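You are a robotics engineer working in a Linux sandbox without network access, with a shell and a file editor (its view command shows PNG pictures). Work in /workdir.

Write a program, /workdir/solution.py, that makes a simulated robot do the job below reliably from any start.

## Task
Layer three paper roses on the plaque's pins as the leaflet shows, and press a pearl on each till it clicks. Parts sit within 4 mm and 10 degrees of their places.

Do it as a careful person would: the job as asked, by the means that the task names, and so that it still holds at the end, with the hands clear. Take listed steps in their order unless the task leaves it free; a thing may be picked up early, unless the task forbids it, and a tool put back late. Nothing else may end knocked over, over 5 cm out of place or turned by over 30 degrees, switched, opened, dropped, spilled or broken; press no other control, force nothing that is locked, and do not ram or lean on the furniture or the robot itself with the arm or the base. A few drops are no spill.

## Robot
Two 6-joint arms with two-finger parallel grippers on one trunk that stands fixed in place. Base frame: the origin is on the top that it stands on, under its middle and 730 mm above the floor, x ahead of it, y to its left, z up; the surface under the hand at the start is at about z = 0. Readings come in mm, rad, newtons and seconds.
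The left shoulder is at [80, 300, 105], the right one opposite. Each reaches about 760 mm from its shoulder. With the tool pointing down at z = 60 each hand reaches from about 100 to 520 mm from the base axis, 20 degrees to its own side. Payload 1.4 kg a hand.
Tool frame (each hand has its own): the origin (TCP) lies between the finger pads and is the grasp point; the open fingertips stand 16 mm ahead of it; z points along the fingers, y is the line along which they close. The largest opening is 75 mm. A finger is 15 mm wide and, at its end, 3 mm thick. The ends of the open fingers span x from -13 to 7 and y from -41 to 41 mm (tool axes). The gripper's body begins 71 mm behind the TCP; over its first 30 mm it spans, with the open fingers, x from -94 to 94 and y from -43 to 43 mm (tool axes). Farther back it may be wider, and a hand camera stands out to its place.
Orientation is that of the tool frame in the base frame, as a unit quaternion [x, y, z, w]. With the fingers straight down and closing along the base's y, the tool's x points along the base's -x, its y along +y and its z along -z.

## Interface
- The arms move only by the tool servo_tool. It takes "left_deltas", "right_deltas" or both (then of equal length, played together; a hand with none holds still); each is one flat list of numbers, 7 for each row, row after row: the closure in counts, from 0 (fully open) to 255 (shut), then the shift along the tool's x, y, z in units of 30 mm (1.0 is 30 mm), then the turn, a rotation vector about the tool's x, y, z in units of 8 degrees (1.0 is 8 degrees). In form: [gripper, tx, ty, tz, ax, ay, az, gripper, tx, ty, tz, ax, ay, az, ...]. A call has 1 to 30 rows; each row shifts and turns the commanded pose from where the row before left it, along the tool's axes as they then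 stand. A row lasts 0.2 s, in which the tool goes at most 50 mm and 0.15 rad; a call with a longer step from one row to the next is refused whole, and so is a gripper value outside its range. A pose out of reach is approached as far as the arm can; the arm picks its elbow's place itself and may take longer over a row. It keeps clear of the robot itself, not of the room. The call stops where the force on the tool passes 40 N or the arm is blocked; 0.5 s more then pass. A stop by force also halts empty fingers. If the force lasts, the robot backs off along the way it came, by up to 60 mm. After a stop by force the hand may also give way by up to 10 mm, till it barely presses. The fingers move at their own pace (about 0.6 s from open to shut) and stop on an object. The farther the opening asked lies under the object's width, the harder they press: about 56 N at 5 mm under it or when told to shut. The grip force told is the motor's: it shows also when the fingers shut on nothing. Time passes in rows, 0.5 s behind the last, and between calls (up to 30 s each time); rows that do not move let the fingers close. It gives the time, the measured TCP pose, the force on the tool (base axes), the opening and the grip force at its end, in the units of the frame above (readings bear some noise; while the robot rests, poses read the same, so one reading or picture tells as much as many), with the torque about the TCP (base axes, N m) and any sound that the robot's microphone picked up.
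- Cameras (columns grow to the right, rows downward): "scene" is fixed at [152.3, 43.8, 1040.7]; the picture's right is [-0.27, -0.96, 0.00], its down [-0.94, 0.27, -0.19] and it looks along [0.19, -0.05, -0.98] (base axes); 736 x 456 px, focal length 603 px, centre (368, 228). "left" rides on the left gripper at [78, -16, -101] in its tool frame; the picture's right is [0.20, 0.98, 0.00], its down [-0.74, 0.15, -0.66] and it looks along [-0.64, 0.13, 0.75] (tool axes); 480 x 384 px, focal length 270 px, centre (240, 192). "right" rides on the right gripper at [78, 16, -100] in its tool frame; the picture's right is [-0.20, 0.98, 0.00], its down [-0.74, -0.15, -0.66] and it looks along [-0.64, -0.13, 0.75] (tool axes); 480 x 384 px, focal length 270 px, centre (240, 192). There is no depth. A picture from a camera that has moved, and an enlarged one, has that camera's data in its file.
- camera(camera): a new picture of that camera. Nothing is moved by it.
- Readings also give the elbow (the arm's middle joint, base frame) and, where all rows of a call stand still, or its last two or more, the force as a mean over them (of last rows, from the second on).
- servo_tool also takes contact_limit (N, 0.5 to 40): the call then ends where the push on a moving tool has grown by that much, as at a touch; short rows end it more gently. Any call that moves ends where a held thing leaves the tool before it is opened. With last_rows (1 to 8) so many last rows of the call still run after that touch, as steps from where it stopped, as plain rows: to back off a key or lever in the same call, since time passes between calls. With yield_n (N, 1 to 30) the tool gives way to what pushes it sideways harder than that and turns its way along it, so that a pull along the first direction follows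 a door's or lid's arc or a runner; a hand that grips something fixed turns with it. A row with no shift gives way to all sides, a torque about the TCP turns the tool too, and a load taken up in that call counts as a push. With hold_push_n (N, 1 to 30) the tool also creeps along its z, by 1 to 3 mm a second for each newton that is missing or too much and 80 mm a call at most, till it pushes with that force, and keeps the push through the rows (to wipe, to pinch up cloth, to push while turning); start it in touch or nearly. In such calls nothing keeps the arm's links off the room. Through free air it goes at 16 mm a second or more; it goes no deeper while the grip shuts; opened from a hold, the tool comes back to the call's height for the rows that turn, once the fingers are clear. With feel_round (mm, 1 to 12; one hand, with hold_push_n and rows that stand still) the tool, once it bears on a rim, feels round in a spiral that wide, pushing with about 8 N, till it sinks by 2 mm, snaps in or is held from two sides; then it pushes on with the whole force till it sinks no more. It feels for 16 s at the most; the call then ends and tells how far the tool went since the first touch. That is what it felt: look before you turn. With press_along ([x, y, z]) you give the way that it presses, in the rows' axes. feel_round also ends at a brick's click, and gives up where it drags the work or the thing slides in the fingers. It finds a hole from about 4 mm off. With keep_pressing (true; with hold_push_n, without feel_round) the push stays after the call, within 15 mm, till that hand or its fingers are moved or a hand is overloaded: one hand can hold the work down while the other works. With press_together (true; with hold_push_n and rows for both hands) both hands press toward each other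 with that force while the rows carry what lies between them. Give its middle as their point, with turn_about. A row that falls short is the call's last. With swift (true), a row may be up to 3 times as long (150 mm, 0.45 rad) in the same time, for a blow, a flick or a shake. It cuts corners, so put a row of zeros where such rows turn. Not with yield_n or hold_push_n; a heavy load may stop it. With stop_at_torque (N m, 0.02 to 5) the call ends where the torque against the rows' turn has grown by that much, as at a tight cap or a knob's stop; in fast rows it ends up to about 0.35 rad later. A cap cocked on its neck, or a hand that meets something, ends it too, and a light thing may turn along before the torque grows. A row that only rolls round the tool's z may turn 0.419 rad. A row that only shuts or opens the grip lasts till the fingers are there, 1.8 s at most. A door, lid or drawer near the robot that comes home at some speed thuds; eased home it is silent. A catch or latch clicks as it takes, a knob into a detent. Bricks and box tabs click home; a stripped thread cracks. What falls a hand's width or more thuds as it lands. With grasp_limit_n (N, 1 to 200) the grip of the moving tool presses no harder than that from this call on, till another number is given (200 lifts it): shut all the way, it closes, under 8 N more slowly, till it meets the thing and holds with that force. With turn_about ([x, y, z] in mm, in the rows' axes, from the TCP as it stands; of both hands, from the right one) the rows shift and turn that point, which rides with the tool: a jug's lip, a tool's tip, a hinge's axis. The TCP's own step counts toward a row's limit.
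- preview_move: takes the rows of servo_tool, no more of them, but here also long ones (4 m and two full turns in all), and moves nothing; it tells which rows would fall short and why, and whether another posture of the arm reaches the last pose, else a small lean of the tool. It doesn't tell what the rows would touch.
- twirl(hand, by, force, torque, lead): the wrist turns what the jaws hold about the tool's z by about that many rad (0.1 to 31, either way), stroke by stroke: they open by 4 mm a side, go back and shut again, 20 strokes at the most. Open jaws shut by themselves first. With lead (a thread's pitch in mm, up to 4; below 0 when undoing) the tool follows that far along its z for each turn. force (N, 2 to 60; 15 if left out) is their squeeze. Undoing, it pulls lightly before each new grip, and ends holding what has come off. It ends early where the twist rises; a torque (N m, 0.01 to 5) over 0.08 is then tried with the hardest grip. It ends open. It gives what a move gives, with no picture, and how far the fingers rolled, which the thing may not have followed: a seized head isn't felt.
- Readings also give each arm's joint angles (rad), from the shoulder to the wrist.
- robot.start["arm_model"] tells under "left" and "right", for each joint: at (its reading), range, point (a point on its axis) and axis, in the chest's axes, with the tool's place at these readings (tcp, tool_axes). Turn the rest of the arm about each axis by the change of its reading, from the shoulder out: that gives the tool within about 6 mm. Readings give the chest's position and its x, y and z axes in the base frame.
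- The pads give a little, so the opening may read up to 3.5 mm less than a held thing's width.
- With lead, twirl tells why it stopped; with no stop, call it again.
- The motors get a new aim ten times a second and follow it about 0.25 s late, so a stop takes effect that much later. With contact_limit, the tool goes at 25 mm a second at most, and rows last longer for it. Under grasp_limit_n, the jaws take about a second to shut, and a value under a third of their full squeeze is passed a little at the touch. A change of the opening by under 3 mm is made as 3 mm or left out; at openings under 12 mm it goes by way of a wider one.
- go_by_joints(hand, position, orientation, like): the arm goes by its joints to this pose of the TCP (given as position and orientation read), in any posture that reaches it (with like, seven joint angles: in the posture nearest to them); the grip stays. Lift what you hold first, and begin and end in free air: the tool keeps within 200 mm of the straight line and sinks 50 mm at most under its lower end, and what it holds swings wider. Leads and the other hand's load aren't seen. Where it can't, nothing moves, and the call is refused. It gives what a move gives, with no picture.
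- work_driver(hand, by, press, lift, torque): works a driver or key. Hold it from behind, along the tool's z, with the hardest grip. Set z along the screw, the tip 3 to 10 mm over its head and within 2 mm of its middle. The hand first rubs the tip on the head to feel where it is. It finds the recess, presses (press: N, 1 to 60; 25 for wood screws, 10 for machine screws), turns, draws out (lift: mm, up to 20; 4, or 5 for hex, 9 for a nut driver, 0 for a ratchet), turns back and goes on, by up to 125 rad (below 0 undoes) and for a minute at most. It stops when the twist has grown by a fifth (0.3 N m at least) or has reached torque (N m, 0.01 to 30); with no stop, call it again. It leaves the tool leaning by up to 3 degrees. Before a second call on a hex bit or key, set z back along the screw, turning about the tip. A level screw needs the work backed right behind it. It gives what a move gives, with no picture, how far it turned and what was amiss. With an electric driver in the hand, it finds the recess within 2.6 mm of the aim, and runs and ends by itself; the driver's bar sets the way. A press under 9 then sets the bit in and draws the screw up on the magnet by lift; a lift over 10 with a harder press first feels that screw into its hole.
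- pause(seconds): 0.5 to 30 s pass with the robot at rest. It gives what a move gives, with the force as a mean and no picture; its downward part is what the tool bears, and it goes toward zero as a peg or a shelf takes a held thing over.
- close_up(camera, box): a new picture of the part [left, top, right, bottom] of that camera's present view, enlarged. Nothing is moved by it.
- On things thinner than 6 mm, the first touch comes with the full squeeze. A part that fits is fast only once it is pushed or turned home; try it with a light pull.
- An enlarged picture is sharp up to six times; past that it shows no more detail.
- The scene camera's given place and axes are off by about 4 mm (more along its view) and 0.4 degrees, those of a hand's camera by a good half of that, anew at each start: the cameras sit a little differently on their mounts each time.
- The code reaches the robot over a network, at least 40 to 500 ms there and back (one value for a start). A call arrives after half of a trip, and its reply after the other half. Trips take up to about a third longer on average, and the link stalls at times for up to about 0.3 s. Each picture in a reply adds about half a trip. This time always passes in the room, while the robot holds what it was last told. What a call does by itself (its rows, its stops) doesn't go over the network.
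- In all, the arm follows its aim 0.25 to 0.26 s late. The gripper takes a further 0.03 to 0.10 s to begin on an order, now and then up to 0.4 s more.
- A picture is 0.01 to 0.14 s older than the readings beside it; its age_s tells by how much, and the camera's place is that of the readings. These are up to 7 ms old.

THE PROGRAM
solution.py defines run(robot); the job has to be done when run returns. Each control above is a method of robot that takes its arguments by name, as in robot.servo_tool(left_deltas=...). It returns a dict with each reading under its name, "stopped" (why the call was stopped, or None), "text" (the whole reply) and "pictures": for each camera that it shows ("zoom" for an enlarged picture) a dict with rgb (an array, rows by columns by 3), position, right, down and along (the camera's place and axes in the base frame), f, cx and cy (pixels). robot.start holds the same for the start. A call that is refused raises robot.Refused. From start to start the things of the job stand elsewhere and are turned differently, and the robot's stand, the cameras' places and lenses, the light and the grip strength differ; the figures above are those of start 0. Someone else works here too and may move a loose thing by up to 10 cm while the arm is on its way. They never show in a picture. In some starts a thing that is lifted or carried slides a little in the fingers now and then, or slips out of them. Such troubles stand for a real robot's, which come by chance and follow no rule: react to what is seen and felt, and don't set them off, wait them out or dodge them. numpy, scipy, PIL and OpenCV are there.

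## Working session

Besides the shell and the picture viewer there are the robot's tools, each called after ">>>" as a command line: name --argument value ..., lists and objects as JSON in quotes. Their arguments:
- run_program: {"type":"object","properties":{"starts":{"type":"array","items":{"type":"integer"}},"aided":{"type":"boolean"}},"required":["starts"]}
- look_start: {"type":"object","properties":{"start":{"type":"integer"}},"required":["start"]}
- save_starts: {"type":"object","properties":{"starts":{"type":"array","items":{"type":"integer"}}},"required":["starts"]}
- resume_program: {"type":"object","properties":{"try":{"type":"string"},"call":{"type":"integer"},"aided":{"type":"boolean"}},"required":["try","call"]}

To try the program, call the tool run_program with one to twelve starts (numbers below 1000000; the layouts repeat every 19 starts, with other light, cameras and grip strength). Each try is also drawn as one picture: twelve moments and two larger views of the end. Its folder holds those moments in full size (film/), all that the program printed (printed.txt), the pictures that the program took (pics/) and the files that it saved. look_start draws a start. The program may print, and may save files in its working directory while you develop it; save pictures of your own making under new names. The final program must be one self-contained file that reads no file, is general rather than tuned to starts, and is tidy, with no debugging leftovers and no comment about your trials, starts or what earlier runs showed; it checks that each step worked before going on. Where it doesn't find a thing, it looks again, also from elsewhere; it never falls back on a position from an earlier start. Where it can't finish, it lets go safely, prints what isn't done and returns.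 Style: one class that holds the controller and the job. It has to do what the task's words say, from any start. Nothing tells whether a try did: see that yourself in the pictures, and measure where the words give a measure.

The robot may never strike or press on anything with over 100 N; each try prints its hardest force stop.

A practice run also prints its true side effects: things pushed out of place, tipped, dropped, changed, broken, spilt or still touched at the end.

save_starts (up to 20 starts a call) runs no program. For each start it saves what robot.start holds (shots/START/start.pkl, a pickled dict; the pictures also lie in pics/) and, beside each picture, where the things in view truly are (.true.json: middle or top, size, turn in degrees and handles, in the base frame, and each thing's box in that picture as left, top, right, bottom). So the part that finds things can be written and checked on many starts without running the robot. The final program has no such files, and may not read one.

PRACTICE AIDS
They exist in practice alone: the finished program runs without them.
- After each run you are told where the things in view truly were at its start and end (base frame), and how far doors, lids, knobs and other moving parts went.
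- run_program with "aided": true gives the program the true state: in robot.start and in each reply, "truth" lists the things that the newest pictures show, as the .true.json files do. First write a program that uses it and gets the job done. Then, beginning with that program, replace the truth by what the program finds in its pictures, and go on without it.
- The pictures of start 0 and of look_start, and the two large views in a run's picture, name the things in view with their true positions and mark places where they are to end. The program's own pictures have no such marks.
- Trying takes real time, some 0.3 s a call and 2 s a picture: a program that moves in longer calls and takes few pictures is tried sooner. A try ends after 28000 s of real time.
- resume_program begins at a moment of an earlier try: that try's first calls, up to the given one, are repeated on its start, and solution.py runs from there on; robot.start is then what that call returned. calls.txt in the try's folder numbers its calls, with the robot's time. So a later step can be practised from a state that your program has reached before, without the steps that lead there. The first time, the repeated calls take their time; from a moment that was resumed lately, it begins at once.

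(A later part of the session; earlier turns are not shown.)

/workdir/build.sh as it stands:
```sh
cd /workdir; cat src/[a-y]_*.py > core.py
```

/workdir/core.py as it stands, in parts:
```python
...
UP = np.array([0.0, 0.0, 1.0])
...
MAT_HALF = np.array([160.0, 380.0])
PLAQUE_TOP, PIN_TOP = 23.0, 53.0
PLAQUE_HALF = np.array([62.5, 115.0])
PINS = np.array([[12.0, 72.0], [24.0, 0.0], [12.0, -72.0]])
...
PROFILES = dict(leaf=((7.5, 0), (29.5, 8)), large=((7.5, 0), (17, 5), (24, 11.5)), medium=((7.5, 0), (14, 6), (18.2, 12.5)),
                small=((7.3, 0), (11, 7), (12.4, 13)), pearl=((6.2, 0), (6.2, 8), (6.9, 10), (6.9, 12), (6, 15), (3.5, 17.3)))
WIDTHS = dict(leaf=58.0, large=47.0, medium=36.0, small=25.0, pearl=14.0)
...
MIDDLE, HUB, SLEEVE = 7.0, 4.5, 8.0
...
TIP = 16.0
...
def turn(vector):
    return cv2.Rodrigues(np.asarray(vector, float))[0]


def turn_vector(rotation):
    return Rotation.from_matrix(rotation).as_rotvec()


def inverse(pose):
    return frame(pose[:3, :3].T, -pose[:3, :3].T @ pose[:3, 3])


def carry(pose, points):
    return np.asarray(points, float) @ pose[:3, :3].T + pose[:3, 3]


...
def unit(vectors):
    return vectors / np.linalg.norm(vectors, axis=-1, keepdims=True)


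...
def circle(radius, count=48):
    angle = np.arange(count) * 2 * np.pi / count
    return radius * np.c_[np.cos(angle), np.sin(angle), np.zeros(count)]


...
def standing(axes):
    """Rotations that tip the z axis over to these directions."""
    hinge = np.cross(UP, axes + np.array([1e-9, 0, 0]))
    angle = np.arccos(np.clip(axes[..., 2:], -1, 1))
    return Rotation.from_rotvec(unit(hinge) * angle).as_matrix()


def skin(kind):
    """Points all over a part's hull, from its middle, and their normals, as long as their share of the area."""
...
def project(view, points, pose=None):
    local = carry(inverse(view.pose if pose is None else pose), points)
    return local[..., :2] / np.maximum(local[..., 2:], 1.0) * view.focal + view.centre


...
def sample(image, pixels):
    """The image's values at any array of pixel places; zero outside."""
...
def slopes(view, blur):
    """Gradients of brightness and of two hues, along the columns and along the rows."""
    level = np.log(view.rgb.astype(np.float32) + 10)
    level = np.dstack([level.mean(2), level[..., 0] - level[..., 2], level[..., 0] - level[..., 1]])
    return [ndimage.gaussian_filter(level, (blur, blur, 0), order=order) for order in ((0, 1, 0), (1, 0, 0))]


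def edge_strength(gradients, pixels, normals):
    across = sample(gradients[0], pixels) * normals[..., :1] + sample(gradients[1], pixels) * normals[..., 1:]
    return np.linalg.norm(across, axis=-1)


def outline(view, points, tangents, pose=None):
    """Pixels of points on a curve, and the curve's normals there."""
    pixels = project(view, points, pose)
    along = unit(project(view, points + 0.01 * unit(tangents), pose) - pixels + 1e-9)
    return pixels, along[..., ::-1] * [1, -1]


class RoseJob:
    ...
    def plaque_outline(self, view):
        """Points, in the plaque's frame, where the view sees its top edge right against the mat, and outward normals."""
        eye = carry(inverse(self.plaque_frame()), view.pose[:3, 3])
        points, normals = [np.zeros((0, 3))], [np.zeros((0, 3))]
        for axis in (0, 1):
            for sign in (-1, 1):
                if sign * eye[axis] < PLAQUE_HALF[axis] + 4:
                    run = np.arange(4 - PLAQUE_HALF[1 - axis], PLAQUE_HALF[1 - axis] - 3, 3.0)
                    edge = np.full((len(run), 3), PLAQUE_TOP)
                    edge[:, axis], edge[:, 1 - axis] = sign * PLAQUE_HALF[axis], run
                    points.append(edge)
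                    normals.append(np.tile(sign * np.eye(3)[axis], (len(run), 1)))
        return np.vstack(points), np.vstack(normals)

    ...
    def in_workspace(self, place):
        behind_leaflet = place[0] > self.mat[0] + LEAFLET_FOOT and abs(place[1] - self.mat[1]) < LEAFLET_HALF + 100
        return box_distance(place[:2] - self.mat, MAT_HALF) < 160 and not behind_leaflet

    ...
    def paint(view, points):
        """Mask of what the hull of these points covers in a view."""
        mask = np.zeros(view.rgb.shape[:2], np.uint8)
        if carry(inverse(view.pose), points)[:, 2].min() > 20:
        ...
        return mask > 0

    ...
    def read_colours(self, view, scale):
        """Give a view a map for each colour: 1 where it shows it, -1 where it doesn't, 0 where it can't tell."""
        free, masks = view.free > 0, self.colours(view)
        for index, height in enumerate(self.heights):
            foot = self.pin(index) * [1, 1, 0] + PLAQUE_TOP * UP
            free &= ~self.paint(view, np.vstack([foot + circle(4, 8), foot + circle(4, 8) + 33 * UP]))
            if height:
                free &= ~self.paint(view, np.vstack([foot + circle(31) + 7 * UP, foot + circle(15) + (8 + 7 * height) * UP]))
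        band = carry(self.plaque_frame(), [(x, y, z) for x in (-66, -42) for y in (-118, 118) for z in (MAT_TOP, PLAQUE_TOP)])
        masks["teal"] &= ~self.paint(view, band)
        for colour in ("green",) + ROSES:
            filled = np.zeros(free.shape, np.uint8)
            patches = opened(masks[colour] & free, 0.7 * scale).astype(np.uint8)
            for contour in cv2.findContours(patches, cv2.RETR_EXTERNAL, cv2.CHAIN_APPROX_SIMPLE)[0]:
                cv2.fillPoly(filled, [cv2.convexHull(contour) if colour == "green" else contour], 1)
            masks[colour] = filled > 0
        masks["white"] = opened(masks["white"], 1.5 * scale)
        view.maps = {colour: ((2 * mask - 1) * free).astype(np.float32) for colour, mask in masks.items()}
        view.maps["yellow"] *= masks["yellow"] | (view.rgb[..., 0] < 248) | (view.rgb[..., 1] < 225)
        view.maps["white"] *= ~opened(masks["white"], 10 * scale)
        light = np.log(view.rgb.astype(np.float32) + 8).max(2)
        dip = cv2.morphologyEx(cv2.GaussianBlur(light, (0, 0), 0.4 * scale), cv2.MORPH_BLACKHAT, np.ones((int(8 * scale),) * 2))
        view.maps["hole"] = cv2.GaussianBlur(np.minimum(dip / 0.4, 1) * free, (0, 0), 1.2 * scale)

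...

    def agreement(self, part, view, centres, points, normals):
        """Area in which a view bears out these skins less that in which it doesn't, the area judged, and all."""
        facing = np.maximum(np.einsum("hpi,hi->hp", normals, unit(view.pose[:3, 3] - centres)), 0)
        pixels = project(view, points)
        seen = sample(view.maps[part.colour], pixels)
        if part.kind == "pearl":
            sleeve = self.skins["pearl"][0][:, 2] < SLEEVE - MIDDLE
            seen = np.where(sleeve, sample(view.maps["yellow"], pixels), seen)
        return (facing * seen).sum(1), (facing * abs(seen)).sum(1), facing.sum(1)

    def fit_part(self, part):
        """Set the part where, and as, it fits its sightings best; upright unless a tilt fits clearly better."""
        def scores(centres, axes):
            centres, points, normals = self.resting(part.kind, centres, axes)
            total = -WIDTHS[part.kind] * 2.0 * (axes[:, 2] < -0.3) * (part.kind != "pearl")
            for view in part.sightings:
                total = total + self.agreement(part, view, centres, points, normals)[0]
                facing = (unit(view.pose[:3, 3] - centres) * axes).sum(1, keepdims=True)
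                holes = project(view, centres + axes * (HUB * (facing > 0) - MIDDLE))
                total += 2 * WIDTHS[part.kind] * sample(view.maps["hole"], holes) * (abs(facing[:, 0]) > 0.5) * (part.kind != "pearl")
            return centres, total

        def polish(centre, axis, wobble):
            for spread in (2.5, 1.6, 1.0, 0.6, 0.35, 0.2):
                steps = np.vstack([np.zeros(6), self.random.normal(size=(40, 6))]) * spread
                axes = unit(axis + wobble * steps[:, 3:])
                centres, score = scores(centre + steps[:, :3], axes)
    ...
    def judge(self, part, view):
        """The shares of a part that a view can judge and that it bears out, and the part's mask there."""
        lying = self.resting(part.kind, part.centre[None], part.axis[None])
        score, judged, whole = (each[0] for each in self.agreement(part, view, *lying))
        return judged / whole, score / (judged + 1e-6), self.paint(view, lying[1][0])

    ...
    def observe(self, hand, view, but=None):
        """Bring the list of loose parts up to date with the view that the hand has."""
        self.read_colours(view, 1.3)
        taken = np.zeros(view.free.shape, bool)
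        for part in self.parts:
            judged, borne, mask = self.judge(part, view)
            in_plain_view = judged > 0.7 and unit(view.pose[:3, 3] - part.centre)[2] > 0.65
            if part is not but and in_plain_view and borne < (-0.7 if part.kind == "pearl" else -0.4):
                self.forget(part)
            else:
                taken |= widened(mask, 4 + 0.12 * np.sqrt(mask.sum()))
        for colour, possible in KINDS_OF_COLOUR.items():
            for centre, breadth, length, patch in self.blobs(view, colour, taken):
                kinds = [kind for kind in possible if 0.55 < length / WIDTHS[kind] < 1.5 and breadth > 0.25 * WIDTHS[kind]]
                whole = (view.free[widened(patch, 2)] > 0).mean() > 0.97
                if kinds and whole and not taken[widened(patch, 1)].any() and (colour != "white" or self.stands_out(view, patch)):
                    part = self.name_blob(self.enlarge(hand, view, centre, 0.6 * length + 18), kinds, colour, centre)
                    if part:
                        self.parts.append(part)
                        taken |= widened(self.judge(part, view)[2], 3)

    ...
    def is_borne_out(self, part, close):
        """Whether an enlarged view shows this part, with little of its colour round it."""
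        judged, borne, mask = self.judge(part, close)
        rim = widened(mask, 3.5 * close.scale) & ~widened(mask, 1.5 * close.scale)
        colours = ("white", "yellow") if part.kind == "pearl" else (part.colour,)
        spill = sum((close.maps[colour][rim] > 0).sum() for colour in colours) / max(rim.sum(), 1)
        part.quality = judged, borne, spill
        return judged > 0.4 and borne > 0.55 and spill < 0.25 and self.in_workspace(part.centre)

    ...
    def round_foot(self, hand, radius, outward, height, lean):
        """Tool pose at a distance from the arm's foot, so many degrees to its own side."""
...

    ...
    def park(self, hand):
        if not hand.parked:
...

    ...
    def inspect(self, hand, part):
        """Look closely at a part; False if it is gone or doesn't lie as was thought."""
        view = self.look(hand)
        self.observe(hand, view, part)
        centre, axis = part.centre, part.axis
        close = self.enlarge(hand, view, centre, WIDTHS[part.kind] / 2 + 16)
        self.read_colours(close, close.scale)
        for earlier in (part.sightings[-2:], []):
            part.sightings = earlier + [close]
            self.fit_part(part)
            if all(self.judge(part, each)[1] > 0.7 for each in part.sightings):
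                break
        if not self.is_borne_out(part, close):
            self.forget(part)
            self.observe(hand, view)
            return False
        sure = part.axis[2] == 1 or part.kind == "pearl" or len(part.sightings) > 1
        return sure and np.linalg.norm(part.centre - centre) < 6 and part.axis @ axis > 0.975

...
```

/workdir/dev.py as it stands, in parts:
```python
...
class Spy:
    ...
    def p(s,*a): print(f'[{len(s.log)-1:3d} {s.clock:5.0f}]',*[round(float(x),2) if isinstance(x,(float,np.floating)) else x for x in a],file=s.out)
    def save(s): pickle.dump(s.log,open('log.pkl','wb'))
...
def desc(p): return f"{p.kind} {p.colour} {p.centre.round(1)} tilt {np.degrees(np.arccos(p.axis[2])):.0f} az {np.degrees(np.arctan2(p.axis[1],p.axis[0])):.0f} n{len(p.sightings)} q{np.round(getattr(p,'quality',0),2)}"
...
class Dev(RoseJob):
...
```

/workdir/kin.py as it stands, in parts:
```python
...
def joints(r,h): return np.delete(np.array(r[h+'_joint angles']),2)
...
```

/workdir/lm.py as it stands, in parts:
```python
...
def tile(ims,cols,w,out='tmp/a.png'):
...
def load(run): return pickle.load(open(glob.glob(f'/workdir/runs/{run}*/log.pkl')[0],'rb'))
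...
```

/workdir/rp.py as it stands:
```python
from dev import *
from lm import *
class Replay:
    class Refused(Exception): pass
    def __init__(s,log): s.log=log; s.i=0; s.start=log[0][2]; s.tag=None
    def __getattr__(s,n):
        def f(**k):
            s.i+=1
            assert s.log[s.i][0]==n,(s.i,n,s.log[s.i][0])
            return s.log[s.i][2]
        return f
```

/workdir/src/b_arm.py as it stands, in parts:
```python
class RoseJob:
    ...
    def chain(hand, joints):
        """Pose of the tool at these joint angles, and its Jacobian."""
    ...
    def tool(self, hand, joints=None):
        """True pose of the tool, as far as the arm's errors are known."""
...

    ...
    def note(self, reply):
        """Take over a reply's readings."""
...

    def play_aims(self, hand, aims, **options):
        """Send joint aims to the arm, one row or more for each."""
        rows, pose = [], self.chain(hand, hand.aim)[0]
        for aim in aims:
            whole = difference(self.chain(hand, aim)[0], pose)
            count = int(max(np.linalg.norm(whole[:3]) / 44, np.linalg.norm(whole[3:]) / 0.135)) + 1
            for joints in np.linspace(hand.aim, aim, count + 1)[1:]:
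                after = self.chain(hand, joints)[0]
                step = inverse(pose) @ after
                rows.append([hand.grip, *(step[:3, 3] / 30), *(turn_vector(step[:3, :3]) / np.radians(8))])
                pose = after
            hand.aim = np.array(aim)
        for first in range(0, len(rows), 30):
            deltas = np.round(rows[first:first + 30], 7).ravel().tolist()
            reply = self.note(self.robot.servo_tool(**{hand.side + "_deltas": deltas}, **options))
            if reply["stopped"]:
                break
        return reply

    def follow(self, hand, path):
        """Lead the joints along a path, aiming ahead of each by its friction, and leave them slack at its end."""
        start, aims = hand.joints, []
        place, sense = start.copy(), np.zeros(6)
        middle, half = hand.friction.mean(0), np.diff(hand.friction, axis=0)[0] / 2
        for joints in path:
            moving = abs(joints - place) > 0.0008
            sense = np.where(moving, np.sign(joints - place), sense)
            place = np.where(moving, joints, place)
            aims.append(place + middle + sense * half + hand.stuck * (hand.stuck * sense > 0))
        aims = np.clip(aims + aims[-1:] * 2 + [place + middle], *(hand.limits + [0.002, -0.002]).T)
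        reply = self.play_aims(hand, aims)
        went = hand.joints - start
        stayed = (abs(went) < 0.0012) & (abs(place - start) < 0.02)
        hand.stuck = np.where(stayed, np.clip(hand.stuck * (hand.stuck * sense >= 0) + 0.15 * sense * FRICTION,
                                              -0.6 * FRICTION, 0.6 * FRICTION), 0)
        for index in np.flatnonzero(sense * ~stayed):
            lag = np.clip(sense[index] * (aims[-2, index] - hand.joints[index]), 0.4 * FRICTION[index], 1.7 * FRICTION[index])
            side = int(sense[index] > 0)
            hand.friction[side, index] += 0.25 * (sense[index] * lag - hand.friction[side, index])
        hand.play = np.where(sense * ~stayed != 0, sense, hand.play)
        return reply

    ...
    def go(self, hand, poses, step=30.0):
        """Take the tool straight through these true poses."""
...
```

```bash
cd /workdir; cp solution.py s014.py; python - <<'E'
s=open('src/b_arm.py').read()
old=s[s.index("    def play_aims("):s.index("    def follow(")]
new='''    def rows_to(self, hand, aim):
        """Rows that take the commanded pose on to a joint aim."""
        step = inverse(self.chain(hand, hand.aim)[0]) @ self.chain(hand, aim)[0]
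        shift, twist = step[:3, 3], turn_vector(step[:3, :3])
        if np.linalg.norm(shift) > 48 or np.linalg.norm(twist) > 0.145:
            return self.rows_to(hand, (hand.aim + aim) / 2) + self.rows_to(hand, aim)
        hand.aim = np.array(aim)
        return [[hand.grip, *(shift / 30), *(twist / np.radians(8))]]

    def play_aims(self, hand, aims, **options):
        """Send joint aims to the arm, one row or more for each."""
        rows = [row for aim in aims for row in self.rows_to(hand, aim)]
        for first in range(0, len(rows), 30):
            deltas = np.round(rows[first:first + 30], 7).ravel().tolist()
            reply = self.note(self.robot.servo_tool(**{hand.side + "_deltas": deltas}, **options))
            if reply["stopped"]:
                break
        return reply

    def anchor(self, hand):
        """Make the arm's commanded pose known exactly, by commanding it outright."""
        pose = self.chain(hand, hand.aim)[0]
        self.note(self.robot.go_by_joints(hand=hand.side, position=pose[:3, 3].tolist(), like=np.insert(hand.aim, 2, 0).tolist(),
                                          orientation=Rotation.from_matrix(pose[:3, :3]).as_quat().tolist()))

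'''
open('src/b_arm.py','w').write(s.replace(old,new))
E
sh build.sh
cat > solution.py <<'E'
import sys; sys.path.insert(0,'/workdir')
from dev import *
def run(robot):
    S=Spy(robot); J=Dev(S); S.budget=330; p=S.p
    try: body(S,J,p)
    except BaseException:
        import traceback; p(traceback.format_exc())
    finally: S.save()
def body(S,J,p):
    np.set_printoptions(precision=0,suppress=True,linewidth=220)
    H=J.hands['right']; J.park(J.hands['left'])
    def wig(tag):
        a=H.aim.copy(); out=[]
        for s in (1,-1,1,-1):
            J.play_aims(H,list(np.linspace(H.aim,a+s*.05,6)[1:])+[a+s*.05]*2); out.append(H.aim-H.joints)
        J.play_aims(H,[a]*3); o=np.array(out)*1000; p(tag,'q2 %.2f q3 %.2f'%(a[2],a[3]),'mid',o[:2].mean(0),o[2:].mean(0),'half',(o[0]-o[1])/2,(o[2]-o[3])/2)
    for phase in ('plain','anchored'):
        if phase=='anchored': J.go(H,[J.round_foot(H,300,0,120,0)]); J.anchor(H)
        for r,out,lean in ((200,0,0),(300,-30,0),(420,-45,8),(467,-53,14)):
            J.go(H,[J.round_foot(H,r,out,120,lean)]); wig(f'{phase} r{r}')
            p('   learnt',H.friction.mean(0)*1000)
        q=H.joints.copy()
        for k in range(10):
            J.shift(H,carry(J.tool(H),(0,0,TIP)),np.array([1.,-1,3])*(1 if k%4<2 else -1)); p('      went',(H.joints-q)*1000); q=H.joints.copy()
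E
```

```text
(no output)
```

>>> run_program --starts '[0,18]'

```text
start 0: the program ran to its end; ended at 136 s after 71 calls; force stops 0; side effects: none; picture: runs/015_start0/film.png
truly, at the start (base frame, mm): green leaf layer middle [537.0, 308.0, 16.0], turned 82.0 degrees; green leaf layer middle [245.0, -120.0, 16.0], turned -76.0 degrees; green leaf layer middle [509.0, -179.0, 16.0], turned 47.0 degrees; large pink petal layer middle [297.0, -294.0, 16.0], turned -161.0 degrees; large yellow petal layer middle [202.0, 199.0, 8.0], turned -14.0 degrees; large teal petal layer middle [348.0, 222.0, 16.0], turned -129.0 degrees; medium pink petal layer middle [532.0, 214.0, 16.0], turned -20.0 degrees; medium yellow petal layer middle [213.0, 92.0, 12.0], turned -54.0 degrees; medium teal petal layer middle [358.0, 305.0, 16.0], turned 12.0 degrees; small pink petal layer middle [497.0, -79.0, 16.0], turned -170.0 degrees; small yellow petal layer middle [443.0, 249.0, 16.0], turned 72.0 degrees; small teal petal layer middle [393.0, -162.0, 16.0], turned 145.0 degrees; pearl cap middle [449.0, 158.0, 16.0], turned -16.0 degrees; pearl cap middle [347.0, -123.0, 16.0], turned 122.0 degrees; pearl cap middle [423.0, 104.0, 16.0], turned 19.0 degrees; teal t-shirt middle [338.0, -450.0, 33.0], its own corners (two of the hem, then the upper outer ends) [[259.0, -397.0, 2.0], [434.0, -377.0, 5.0], [405.0, -445.0, 1.0], [316.0, -453.0, 1.0]], the middle of its top edge [402.0, -467.0, 2.0], 18% lying open
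truly, at the end (base frame, mm): green leaf layer middle [537.0, 308.0, 16.0], turned 82.0 degrees; green leaf layer middle [245.0, -120.0, 16.0], turned -76.0 degrees; green leaf layer middle [509.0, -179.0, 16.0], turned 47.0 degrees; large pink petal layer middle [297.0, -294.0, 16.0], turned -161.0 degrees; large yellow petal layer middle [202.0, 199.0, 8.0], turned -14.0 degrees; large teal petal layer middle [348.0, 222.0, 16.0], turned -129.0 degrees; medium pink petal layer middle [532.0, 214.0, 16.0], turned -20.0 degrees; medium yellow petal layer middle [213.0, 92.0, 12.0], turned -54.0 degrees; medium teal petal layer middle [358.0, 305.0, 16.0], turned 12.0 degrees; small pink petal layer middle [497.0, -79.0, 16.0], turned -170.0 degrees; small yellow petal layer middle [443.0, 249.0, 16.0], turned 72.0 degrees; small teal petal layer middle [393.0, -162.0, 16.0], turned 145.0 degrees; pearl cap middle [449.0, 158.0, 16.0], turned -16.0 degrees; pearl cap middle [347.0, -123.0, 16.0], turned 122.0 degrees; pearl cap middle [423.0, 104.0, 16.0], turned 19.0 degrees; wall plaque middle [330.0, 50.0, 31.0], turned -90.0 degrees

start 18: the program ran to its end; ended at 149 s after 71 calls; force stops 0; side effects: none; picture: runs/015_start18/film.png
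truly, at the start (base frame, mm): green leaf layer middle [441.0, 389.0, 12.0], turned -169.0 degrees; green leaf layer middle [201.0, -94.0, 8.0], turned -69.0 degrees; green leaf layer middle [476.0, -133.0, 16.0], turned 80.0 degrees; large pink petal layer middle [446.0, -262.0, 16.0], turned 86.0 degrees; large yellow petal layer middle [212.0, 330.0, 12.0], turned -108.0 degrees; large teal petal layer middle [496.0, 223.0, 16.0], turned -36.0 degrees; medium pink petal layer middle [374.0, 228.0, 16.0], turned 109.0 degrees; medium yellow petal layer middle [210.0, 70.0, 9.0], turned 69.0 degrees; medium teal petal layer middle [234.0, 159.0, 16.0], turned 43.0 degrees; small pink petal layer middle [526.0, 159.0, 16.0], turned -178.0 degrees; small yellow petal layer middle [482.0, 119.0, 16.0], turned -49.0 degrees; pearl cap middle [503.0, 12.0, 16.0], turned 104.0 degrees; pearl cap middle [425.0, 145.0, 16.0], turned 78.0 degrees; pearl cap middle [555.0, -20.0, 9.0], turned -5.0 degrees; wooden heart middle [499.0, -460.0, 9.0], turned -75.0 degrees; teal t-shirt middle [338.0, -500.0, 33.0], its own corners (two of the hem, then the upper outer ends) [[259.0, -447.0, 2.0], [434.0, -427.0, 5.0], [405.0, -495.0, 1.0], [316.0, -503.0, 1.0]], the middle of its top edge [402.0, -517.0, 2.0], 18% lying open
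truly, at the end (base frame, mm): green leaf layer middle [441.0, 389.0, 12.0], turned -169.0 degrees; green leaf layer middle [201.0, -94.0, 8.0], turned -69.0 degrees; green leaf layer middle [476.0, -133.0, 16.0], turned 80.0 degrees; large pink petal layer middle [446.0, -262.0, 16.0], turned 86.0 degrees; large yellow petal layer middle [212.0, 330.0, 12.0], turned -108.0 degrees; large teal petal layer middle [496.0, 223.0, 16.0], turned -36.0 degrees; medium pink petal layer middle [374.0, 228.0, 16.0], turned 109.0 degrees; medium teal petal layer middle [234.0, 159.0, 16.0], turned 43.0 degrees; small pink petal layer middle [526.0, 159.0, 16.0], turned -178.0 degrees; small yellow petal layer middle [482.0, 119.0, 16.0], turned -49.0 degrees; small teal petal layer middle [497.0, -207.0, 16.0], turned -41.0 degrees; pearl cap middle [503.0, 12.0, 16.0], turned 104.0 degrees; pearl cap middle [425.0, 145.0, 16.0], turned 78.0 degrees; pearl cap middle [555.0, -20.0, 9.0], turned -5.0 degrees; wall plaque middle [330.0, 0.0, 31.0], turned -90.0 degrees; brown project board middle [380.0, 0.0, 5.0], turned -90.0 degrees
```

```bash
cd /workdir; cat runs/015_start*/out.txt
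```

```text
[  7    16] plain r200 q2 1.88 q3 1.37 mid [-1. -2. -1. -1. -1.  0.] [ 3.  0. -3. -0. -1.  2.] half [ 7. 15. 16. 14. 10. 13.] [ 9. 11. 20. 10.  8. 10.]
[  7    16]    learnt [-0. -4.  3. -2.  0.  0.]
[ 13    29] plain r300 q2 1.47 q3 1.40 mid [ 3. -2. -1.  2.  2.  5.] [-1. -6.  3. -1. -1.  0.] half [ 7. 19. 16. 13. 11. 11.] [ 8. 20. 15. 15. 10.  7.]
[ 13    29]    learnt [ 0. -4.  2. -2.  1. -1.]
[ 19    41] plain r420 q2 0.86 q3 1.47 mid [ 1.  0. -9.  2. -1. -1.] [-0. -9. 14. -6. -3. -3.] half [10. 30.  6. 19. 14. 13.] [ 7. 26. -0. 19. 10. 10.]
[ 19    41]    learnt [ 0. -2.  0. -0.  0. -1.]
[ 25    53] plain r467 q2 0.60 q3 1.47 mid [ -1. -16.  22.   6.  -1.  -0.] [-1. -3. -2. 15. -1.  2.] half [10. 30. -9. 30. 14. 15.] [ 8. 16. 30. 22. 12. 10.]
[ 25    53]    learnt [ 1. -0. -0. -0.  0. -1.]
[ 26    54]       went [-1.  1. 14. -2.  7. -0.]
[ 27    56]       went [-1. -9. 11. -1.  8. -2.]
[ 28    57]       went [-0. -1. 11. -3. -7. -0.]
[ 29    59]       went [-2. 13. -3.  2. -5. -0.]
[ 30    60]       went [2. 1. 6. 2. 5. 2.]
[ 31    62]       went [ 1. -2.  3. -1. 11. -2.]
[ 32    63]       went [-0. -0. 14. -5. -7. -0.]
[ 33    65]       went [ 1. 15. -4.  1. -9. -0.]
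[ 34    66]       went [-0. -1. -4.  0.  9. -0.]
[ 35    67]       went [ 1. -2. -4.  3. 10.  0.]
[ 43    85] anchored r200 q2 1.88 q3 1.37 mid [-2. -1. -1. -1. -1.  1.] [ 2.  1. -1. -4. -0.  2.] half [11. 16. 12. 20. 13. 12.] [11. 19. 14. 13. 11. 13.]
[ 43    85]    learnt [-0. -3. -1. -0. -0. -1.]
[ 49    97] anchored r300 q2 1.46 q3 1.40 mid [-1. -2. -3.  1.  1.  1.] [ -2.   3. -11.   5.  -2.  -0.] half [ 8. 21. 14. 15. 10.  9.] [ 9. 16. 24. 10. 11.  9.]
[ 49    97]    learnt [-0. -3. -1.  0. -0. -2.]
[ 55   110] anchored r420 q2 0.85 q3 1.47 mid [  3.   0. -10.   4.   4.   1.] [  5.   7. -19.   8.   2.   1.] half [ 6. 18. 24. 11. 12. 10.] [ 5. 28.  3. 18. 11.  8.]
[ 55   110]    learnt [-0. -1. -3.  1. -0. -2.]
[ 61   121] anchored r467 q2 0.59 q3 1.47 mid [ -0.  -3. -14.  16.   2.  -1.] [ -1.  14. -29.  18.  -1.   3.] half [ 7. 21. 16. 21. 11. 12.] [ 8. 26.  3. 18. 11. 12.]
[ 61   121]    learnt [-0. -4. -0.  1. -0. -2.]
[ 62   123]       went [-1. -5.  4. -1.  7.  0.]
[ 63   124]       went [ 0. -7. 28. -4.  6.  0.]
[ 64   126]       went [-1.  3.  2.  1. -6. -0.]
[ 65   127]       went [ 0.  7. -6.  1. -7.  0.]
[ 66   128]       went [ 0. -5.  2. -2.  7.  0.]
[ 67   130]       went [  0.  -0. -23.  15.   9.   0.]
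[ 68   131]       went [ 1. 10. -5.  3. -3. -0.]
[ 69   133]       went [-0.  5. -7.  3. -7. -0.]
[ 70   134]       went [-0. -3. -2. -2. 10. -0.]
[ 71   136]       went [ 0. -2.  7.  2.  9.  0.]
[  7    18] plain r200 q2 1.89 q3 1.36 mid [ 5. -4. -1. -1.  1.  3.] [-0. -1. -1. -3. -0.  0.] half [ 9. 11. 18. 10. 12. 13.] [ 6. 11. 15. 15. 15. 10.]
[  7    18]    learnt [-0. -3.  1. -1.  1.  0.]
[ 13    31] plain r300 q2 1.47 q3 1.40 mid [-1. -4.  1. -2. -1. -2.] [-2.  0. -4. -0. -0. -1.] half [ 8. 22. 13. 10. 14. 11.] [ 7. 22. 10. 13. 15. 13.]
[ 13    31]    learnt [ 0. -4.  1. -2.  1. -0.]
[ 19    45] plain r420 q2 0.86 q3 1.46 mid [-1. -4.  0. -2.  0. -2.] [-1.  1. -6.  1. -2. -4.] half [ 7. 22. 16.  8. 15. 16.] [ 7. 25. 10. 13. 16. 15.]
[ 19    45]    learnt [ 0. -3.  1. -2.  1. -1.]
[ 25    58] plain r467 q2 0.60 q3 1.47 mid [ 1. -3.  3.  1.  1. -4.] [-3. -0. -2.  6. -1. -3.] half [ 5. 19. 13.  5. 16. 12.] [ 7. 26.  2. 11. 13. 16.]
[ 25    58]    learnt [ 0. -1. -1. -1.  1. -1.]
[ 26    59]       went [-1. -5. 31. -8.  8. -0.]
[ 27    61]       went [ -1. -10.  13.  -3.   7.  -0.]
[ 28    62]       went [-1.  1. 10. -3. -5.  0.]
[ 29    64]       went [ 1.  5. 16. -6. -7. -0.]
[ 30    66]       went [ 1. -0.  5. -0.  7.  0.]
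[ 31    67]       went [ -1. -10.  11.  -2.   5.  -0.]
[ 32    69]       went [ 2.  7. -1.  0. -5.  0.]
[ 33    70]       went [-0.  7.  0. -1. -5. -0.]
[ 34    72]       went [-1. -1.  5. -1.  7. -0.]
[ 35    74]       went [-1. -0. -1.  0.  5. -0.]
[ 43    93] anchored r200 q2 1.88 q3 1.37 mid [ 1. -6.  2. -2. -0.  2.] [ 2.  1. -5.  0. -2.  4.] half [ 7. 16. 13. 14. 12. 10.] [10. 11. 16. 14. 13. 13.]
[ 43    93]    learnt [-0.  0. -1. -0.  0. -1.]
[ 49   106] anchored r300 q2 1.46 q3 1.40 mid [ 0. -1. -4.  0. -1.  0.] [ 0. -7.  4. -4. -1.  1.] half [ 8. 17. 20.  7. 13. 13.] [ 8. 20. 13. 13. 12. 13.]
[ 49   106]    learnt [ 0.  0. -2. -0.  0. -1.]
[ 55   120] anchored r420 q2 0.86 q3 1.47 mid [ 2.  0. -4.  4. -1.  1.] [-0. -1. -6.  4. -0. -1.] half [ 6. 23. 18.  6. 15. 13.] [ 8. 25.  9. 13. 14. 16.]
[ 55   120]    learnt [ 0.  1. -3.  0.  0. -1.]
[ 61   133] anchored r467 q2 0.60 q3 1.47 mid [-1. -5.  5. -5.  0.  1.] [-0. -3.  2.  2.  1. -1.] half [ 8. 33. -4. 20. 16. 14.] [ 6. 29. -6. 17. 14. 11.]
[ 61   133]    learnt [ 0.  3. -4.  1.  0. -1.]
[ 62   134]       went [-1. -0.  0.  3.  7.  0.]
[ 63   136]       went [-0. -1. 20. -4.  9. -0.]
[ 64   138]       went [ 1.  6. 20. -6. -9. -0.]
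[ 65   139]       went [ 0.  8.  4. -3. -7.  0.]
[ 66   141]       went [-1. -1. 28. -7.  9.  0.]
[ 67   142]       went [ -0. -10.  15.  -8.   4.   0.]
[ 68   144]       went [ 1.  0. 11. -4. -6. -0.]
[ 69   146]       went [ 1.  1. 14. -5. -7.  0.]
[ 70   147]       went [ 0. -2. 16. -6.  6.  0.]
[ 71   149]       went [-1. -1. 14. -2.  5. -0.]
```

```bash
cd /workdir; python - <<'E'
s=open('src/d_parts.py').read()
old=s[s.index("    def agreement("):s.index("    def fit_part(")]
new='''    def agreement(self, part, view, centres, points, normals):
        """Areas of these skins: where a view bears them out, where it doesn't, and all that faces it."""
        facing = np.maximum(np.einsum("hpi,hi->hp", normals, unit(view.pose[:3, 3] - centres)), 0)
        pixels = project(view, points)
        seen = sample(view.maps[part.colour], pixels)
        if part.kind == "pearl":
            sleeve = self.skins["pearl"][0][:, 2] < SLEEVE - MIDDLE
            seen = np.where(sleeve, sample(view.maps["yellow"], pixels), seen)
        return (facing * np.maximum(seen, 0)).sum(1), (facing * np.maximum(-seen, 0)).sum(1), facing.sum(1)

    @staticmethod
    def pearl_edges(view, centres, axes):
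        """The share of these pearls' outlines along which a view shows an edge."""
        across = circle(1, 36) @ standing(unit(centres.mean(0) - view.pose[:3, 3])).T
        along = axes @ across.T
        spokes = across - along[..., None] * axes[:, None]
        profile = np.array(PROFILES["pearl"]) - (0, MIDDLE)
        corner = profile[(np.dstack([np.linalg.norm(spokes, axis=2), along]) @ profile.T).argmax(2)]
        pixels = project(view, centres[:, None] + unit(spokes + 1e-9) * corner[..., :1] + axes[:, None] * corner[..., 1:])
        sides = (np.roll(pixels, -1, 1) - pixels)[:, :, None] + 1e-9
        pixels = pixels[:, :, None] + sides * np.array([[1 / 6], [3 / 6], [5 / 6]])
        strength = edge_strength(view.slopes, pixels, unit(sides)[..., ::-1] * (1, -1)) * sample(view.free, pixels)
        length = np.linalg.norm(sides, axis=3)
        return ((strength / (strength + 0.012)) * length).sum((1, 2)) / (3 * length.sum((1, 2)))

'''
s=s.replace(old,new)
s=s.replace('''                total = total + self.agreement(part, view, centres, points, normals)[0]
                facing = (unit(view.pose[:3, 3] - centres) * axes).sum(1, keepdims=True)
                holes = project(view, centres + axes * (HUB * (facing > 0) - MIDDLE))
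                total += 2 * WIDTHS[part.kind] * sample(view.maps["hole"], holes) * (abs(facing[:, 0]) > 0.5) * (part.kind != "pearl")
''','''                borne, belied, _ = self.agreement(part, view, centres, points, normals)
                if part.kind == "pearl":
                    total = total + borne - 0.4 * belied + 150 * self.pearl_edges(view, centres, axes)
                else:
                    facing = (unit(view.pose[:3, 3] - centres) * axes).sum(1, keepdims=True)
                    hole = sample(view.maps["hole"], project(view, centres + axes * (HUB * (facing > 0) - MIDDLE)))
                    total = total + borne - belied + 2 * WIDTHS[part.kind] * hole * (abs(facing[:, 0]) > 0.5)
''')
s=s.replace('''        score, judged, whole = (each[0] for each in self.agreement(part, view, *lying))
        return judged / whole, score / (judged + 1e-6), self.paint(view, lying[1][0])''','''        borne, belied, whole = (each[0] for each in self.agreement(part, view, *lying))
        return (borne + belied) / whole, borne / (borne + belied + 1e-6), self.paint(view, lying[1][0])''')
s=s.replace('''borne < (-0.7 if part.kind == "pearl" else -0.4)''','''borne < (0.12 if part.kind == "pearl" else 0.3)''')
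s=s.replace('''        view.maps["hole"] = cv2''','''        view.slopes = slopes(view, 0.25 * scale)
        view.maps["hole"] = cv2''')
old=s[s.index("        colours = (\"white\", \"yellow\")"):]
new='''        spill = (close.maps["yellow" if part.kind == "pearl" else part.colour][rim] > 0).sum() / max(rim.sum(), 1)
        if part.kind == "pearl":
            edges = self.pearl_edges(close, part.centre[None], part.axis[None])[0]
            fits = borne > 0.45 and edges > 0.45
        else:
            edges, fits = 0, borne > 0.77
        part.quality = judged, borne, spill, edges
        return fits and judged > 0.4 and spill < 0.25 and self.in_workspace(part.centre)
'''
s=s.replace(old,new)
open('src/d_parts.py','w').write(s)
s=open('src/g_hold.py').read()
s=s.replace("self.judge(part, each)[1] > 0.7 for each",'self.judge(part, each)[1] > (0.5 if part.kind == "pearl" else 0.85) for each')
open('src/g_hold.py','w').write(s)
s=open('src/a_head.py').read()
s=s.replace("PLAQUE_TOP, PIN_TOP = 23.0, 53.0","PLAQUE_EDGE, PLAQUE_TOP, PIN_TOP = 22.15, 23.0, 53.0").replace("np.array([62.5, 115.0])","np.array([62.0, 114.85])")
open('src/a_head.py','w').write(s)
s=open('src/c_see.py').read()
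s=s.replace("edge = np.full((len(run), 3), PLAQUE_TOP)","edge = np.full((len(run), 3), PLAQUE_EDGE)")
open('src/c_see.py','w').write(s)
E
sh build.sh
cat > t34.py <<'E'
from rp import *
import core
from scipy.optimize import minimize
Z=pickle.load(open('tmp/Z14.pkl','rb')); P=[]
for st,i,J,z in Z:
    if z.opening<20 or z.point[2]>30: continue
    J.read_colours(z,z.scale)
    if not (z.maps['white'][150:234,190:290]>0).mean()>.08: continue
    p=Record(kind='pearl',colour='white',centre=z.point,axis=UP,sightings=[z]); J.fit_part(p); ok=J.is_borne_out(p,z)
    print(st,i,desc(p),ok)
    if ok: z.maps=None; z.slopes=slopes(z,1.3); P.append([z,p.centre,p.axis])
pickle.dump(P,open('tmp/P14.pkl','wb'))
E
time python t34.py
```

```text
11 38 pearl white [510.3 171.6  15.9] tilt 90 az -146 n1 q[0.52 0.83 0.   0.84] True
11 39 pearl white [519.2 226.   15.9] tilt 90 az 178 n1 q[1.   0.98 0.   0.86] True
11 55 pearl white [455.   58.8  15.9] tilt 90 az 39 n1 q[1.   0.99 0.   0.87] True
11 91 pearl white [511.7 168.6  15.9] tilt 90 az -149 n1 q[0.99 0.67 0.   0.82] True
11 93 pearl white [511.6 168.6  15.9] tilt 90 az -149 n1 q[0.99 0.65 0.   0.85] True
11 98 pearl white [456.   57.5  15.9] tilt 90 az 40 n1 q[0.98 0.93 0.   0.82] True
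11 117 pearl white [289.6 376.8  16. ] tilt 0 az 0 n1 q[1.   0.8  0.   0.87] True
11 122 pearl white [289.5 376.4  16.4] tilt 4 az 55 n1 q[0.99 0.81 0.   0.82] True
11 177 pearl white [425.3 207.1  17.1] tilt 107 az -153 n1 q[0.99 0.9  0.   0.82] True
11 178 pearl white [511.8 169.3  15.9] tilt 90 az -144 n1 q[0.99 0.96 0.   0.87] True
11 182 pearl white [511.2 168.4  15.9] tilt 90 az -149 n1 q[0.99 0.61 0.   0.84] True
11 183 pearl white [511.8 169.   15.9] tilt 90 az -153 n1 q[0.98 0.65 0.   0.78] True
11 187 pearl white [425.2 205.9  15.9] tilt 90 az -167 n1 q[1.   0.89 0.   0.85] True
11 201 pearl white [365.6 350.4  15.9] tilt 90 az -172 n1 q[0.99 0.89 0.   0.87] True
11 205 pearl white [365.1 350.2  15.9] tilt 90 az -171 n1 q[0.99 0.77 0.   0.84] True
11 218 pearl white [291.1 377.1  16. ] tilt 0 az 0 n1 q[0.99 0.83 0.   0.83] True
11 222 pearl white [291.2 376.7  16.5] tilt 5 az 84 n1 q[0.99 0.83 0.   0.81] True
0 44 pearl white [460.3 158.5  17.1] tilt 108 az 169 n1 q[0.99 0.87 0.   0.84] True
0 81 pearl white [460.9 157.9  15.9] tilt 90 az 160 n1 q[0.99 0.92 0.   0.87] True
0 85 pearl white [461.2 157.8  15.9] tilt 90 az 163 n1 q[0.99 0.92 0.   0.83] True
0 100 pearl white [293.3 261.5  16. ] tilt 0 az 0 n1 q[0.99 0.74 0.   0.84] True
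0 105 pearl white [433.2 107.2  15.9] tilt 90 az -163 n1 q[0.98 0.68 0.   0.82] True
0 106 pearl white [433.2 107.1  15.9] tilt 90 az -163 n1 q[0.96 0.68 0.   0.85] True
0 110 pearl white [ 353.1 -122.4   15.9] tilt 90 az -59 n1 q[0.98 0.91 0.   0.89] True
0 127 pearl white [ 335.6 -116.    16.4] tilt 5 az 39 n1 q[0.99 0.78 0.   0.89] True
0 132 pearl white [ 335.7 -115.6   16. ] tilt 0 az 0 n1 q[0.99 0.96 0.   0.87] True
0 196 pearl white [431.3 103.6  17.8] tilt 62 az -150 n1 q[0.99 0.59 0.18 0.75] True
0 201 pearl white [433.9 107.6  15.9] tilt 90 az -162 n1 q[0.98 0.94 0.   0.89] True
0 205 pearl white [433.8 107.5  15.9] tilt 90 az -167 n1 q[0.99 0.83 0.   0.83] True
0 209 pearl white [433.8 107.4  15.9] tilt 90 az -164 n1 q[1.   0.84 0.   0.83] True
0 221 pearl white [316.  -87.3  15.9] tilt 90 az 161 n1 q[1.   0.89 0.   0.86] True
0 226 pearl white [315.8 -87.3  15.9] tilt 90 az 162 n1 q[1.   0.75 0.   0.82] True
0 228 pearl white [314.1 -88.   17.4] tilt 65 az -180 n1 q[0.99 0.68 0.   0.88] True
0 232 pearl white [315.9 -87.2  15.9] tilt 90 az 156 n1 q[0.99 0.86 0.   0.87] True
0 236 pearl white [315.7 -87.3  15.9] tilt 90 az 159 n1 q[0.99 0.75 0.   0.82] True
0 238 pearl white [314.  -87.9  17.4] tilt 63 az -174 n1 q[0.99 0.65 0.   0.88] True
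0 242 pearl white [315.9 -87.3  15.9] tilt 90 az 155 n1 q[0.99 0.85 0.   0.86] True
0 246 pearl white [315.9 -87.2  15.9] tilt 90 az 158 n1 q[1.   0.78 0.   0.85] True
0 265 pearl white [ 336.2 -112.3   15.9] tilt 90 az 121 n1 q[1.   0.92 0.   0.87] True
0 286 pearl white [286.3 233.5  16. ] tilt 0 az 0 n1 q[0.99 0.69 0.   0.88] True
0 287 pearl white [293.1 261.   16. ] tilt 0 az 0 n1 q[0.99 0.64 0.   0.86] True
0 290 pearl white [286.5 233.5  16. ] tilt 0 az 0 n1 q[0.99 0.86 0.   0.85] True
0 291 pearl white [293.4 260.8  16. ] tilt 0 az 0 n1 q[0.99 0.83 0.   0.84] True
0 295 pearl white [286.5 233.3  16. ] tilt 0 az 0 n1 q[1.   0.95 0.   0.87] True
18 50 pearl white [436.4 136.2  15.9] tilt 90 az -103 n1 q[0.98 0.93 0.   0.9 ] True
18 55 pearl white [512.7   3.7  15.9] tilt 90 az -77 n1 q[0.99 0.96 0.   0.88] True
18 56 pearl white [565.7 -30.3   7. ] tilt 0 az 0 n1 q[0.68 0.91 0.   0.89] True
18 80 pearl white [565.7 -30.4   7. ] tilt 0 az 0 n1 q[1.   0.94 0.   0.78] True
18 81 pearl white [554.8 -29.   16.1] tilt 2 az -106 n1 q[0.99 0.86 0.   0.72] True
18 85 pearl white [435.3 137.5  15.9] tilt 90 az -107 n1 q[0.92 0.89 0.   0.8 ] True
18 105 pearl white [ 262.1 -173.5   16. ] tilt 0 az 0 n1 q[1.   0.91 0.   0.9 ] True
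18 109 pearl white [ 262.2 -173.5   16. ] tilt 0 az 0 n1 q[0.99 0.92 0.   0.85] True
18 125 pearl white [ 265.5 -172.4   16.3] tilt 4 az 45 n1 q[0.99 0.89 0.   0.9 ] True
18 129 pearl white [ 265.2 -172.5   16.7] tilt 7 az 39 n1 q[0.99 0.9  0.   0.88] True
18 192 pearl white [509.7   3.3  15.9] tilt 90 az -79 n1 q[0.99 0.77 0.   0.8 ] True
18 193 pearl white [509.6   3.3  15.9] tilt 90 az -80 n1 q[0.99 0.8  0.   0.79] True
18 194 pearl white [509.5   3.6  15.9] tilt 90 az -79 n1 q[0.97 0.81 0.   0.81] True
real	0m19.378s
user	0m17.581s
sys	0m1.973s
```

```bash
cd /workdir; cat > t35.py <<'E'
from rp import *
import core
from scipy.optimize import minimize
P=pickle.load(open('tmp/P14.pkl','rb')); J=RoseJob(None)
P=[p for p in P if 15<p[1][2]<17.2 and (p[2][2]>.98 or abs(p[2][2])<.05)]
for p in P:
    p[1]=np.r_[p[1][:2],16.]; p[2]=UP if p[2][2]>.9 else unit(p[2]*[1,1,0]+[0,0,.017])
def prof(x): core.PROFILES['pearl']=((x[0],0),(x[1],x[2]),(x[3],x[4]),(x[5],x[6]),(x[7],x[8]),(0.01,x[9]))
x=np.array([6.2,6.9,10,6.9,13,5.8,15.7,3.5,17.3,17.9]); rng=np.random.default_rng(0)
for it in range(4):
    prof(x)
    for p in P:
        for sp in (.5,.25,.12,.06):
            st=np.vstack([np.zeros(3),rng.normal(size=(40,3))])*sp
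            C=p[1]+st*[1,1,0]; A=np.array([turn([0,0,a*.08])@p[2] for a in st[:,2]]); s=J.pearl_edges(p[0],C,A); p[1],p[2]=C[s.argmax()],A[s.argmax()]
    def f(x): prof(x); return -np.mean([J.pearl_edges(p[0],p[1][None],p[2][None])[0] for p in P])
    r=minimize(f,x,method='Nelder-Mead',options=dict(maxfev=350,initial_simplex=np.vstack([x,x+.3*np.eye(10)]))); x=r.x; print(x,r.fun)
# sleeve top: arc facing the eye
H=np.arange(6,9,.1); best=[]
for z,c,a in P:
    B=standing(a); sp=circle(1,72)@B.T; e=unit(z.pose[:3,3]-c); sp=sp[sp@e>.3]
    if len(sp)<12 or a@e>.75: continue
    s=[edge_strength(z.slopes,*outline(z,c+a*(h-7)+x[0]*sp,np.cross(a,sp))).mean() for h in H]; best.append(H[np.argmax(s)])
print(np.round(best,1))
ims=[]
prof(x)
for z,c,a in P[::4]:
    im=z.rgb.copy(); J.skins['pearl']=skin('pearl'); m=J.paint(z,c+np.vstack([circle(r,24)+(h-7)*UP for r,h in core.PROFILES['pearl']])@standing(a).T)
    cv2.drawContours(im,cv2.findContours(m.astype('u1'),cv2.RETR_LIST,cv2.CHAIN_APPROX_NONE)[0],-1,(255,0,0),1); u=project(z,c).astype(int); u=np.clip(u,(125,100),(355,284)); ims.append(im[u[1]-100:u[1]+100,u[0]-125:u[0]+125])
tile(ims,4,450)
E
time python t35.py
```

```text
[ 6.31  6.52  9.87  7.05 13.15  5.85 15.88  3.49 17.49 17.99] -0.895979326945634
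[ 6.32  6.51  9.87  7.06 13.22  5.87 15.96  3.45 17.55 18.13] -0.9064797853618056
[ 6.31  6.44  9.93  7.07 13.3   5.88 16.    3.53 17.53 18.18] -0.9082218489451779
[ 6.3   6.45 10.04  7.07 13.35  5.89 16.03  3.62 17.52 18.21] -0.9091645140196998
[8.  7.6 7.9 7.5 7.4 7.4 7.6 7.6 7.4 7.5 7.5 7.4 7.7 7.6 7.7 7.6 7.6 7.4 7.7 6.6]
real	0m14.250s
user	0m14.212s
sys	0m0.185s
```

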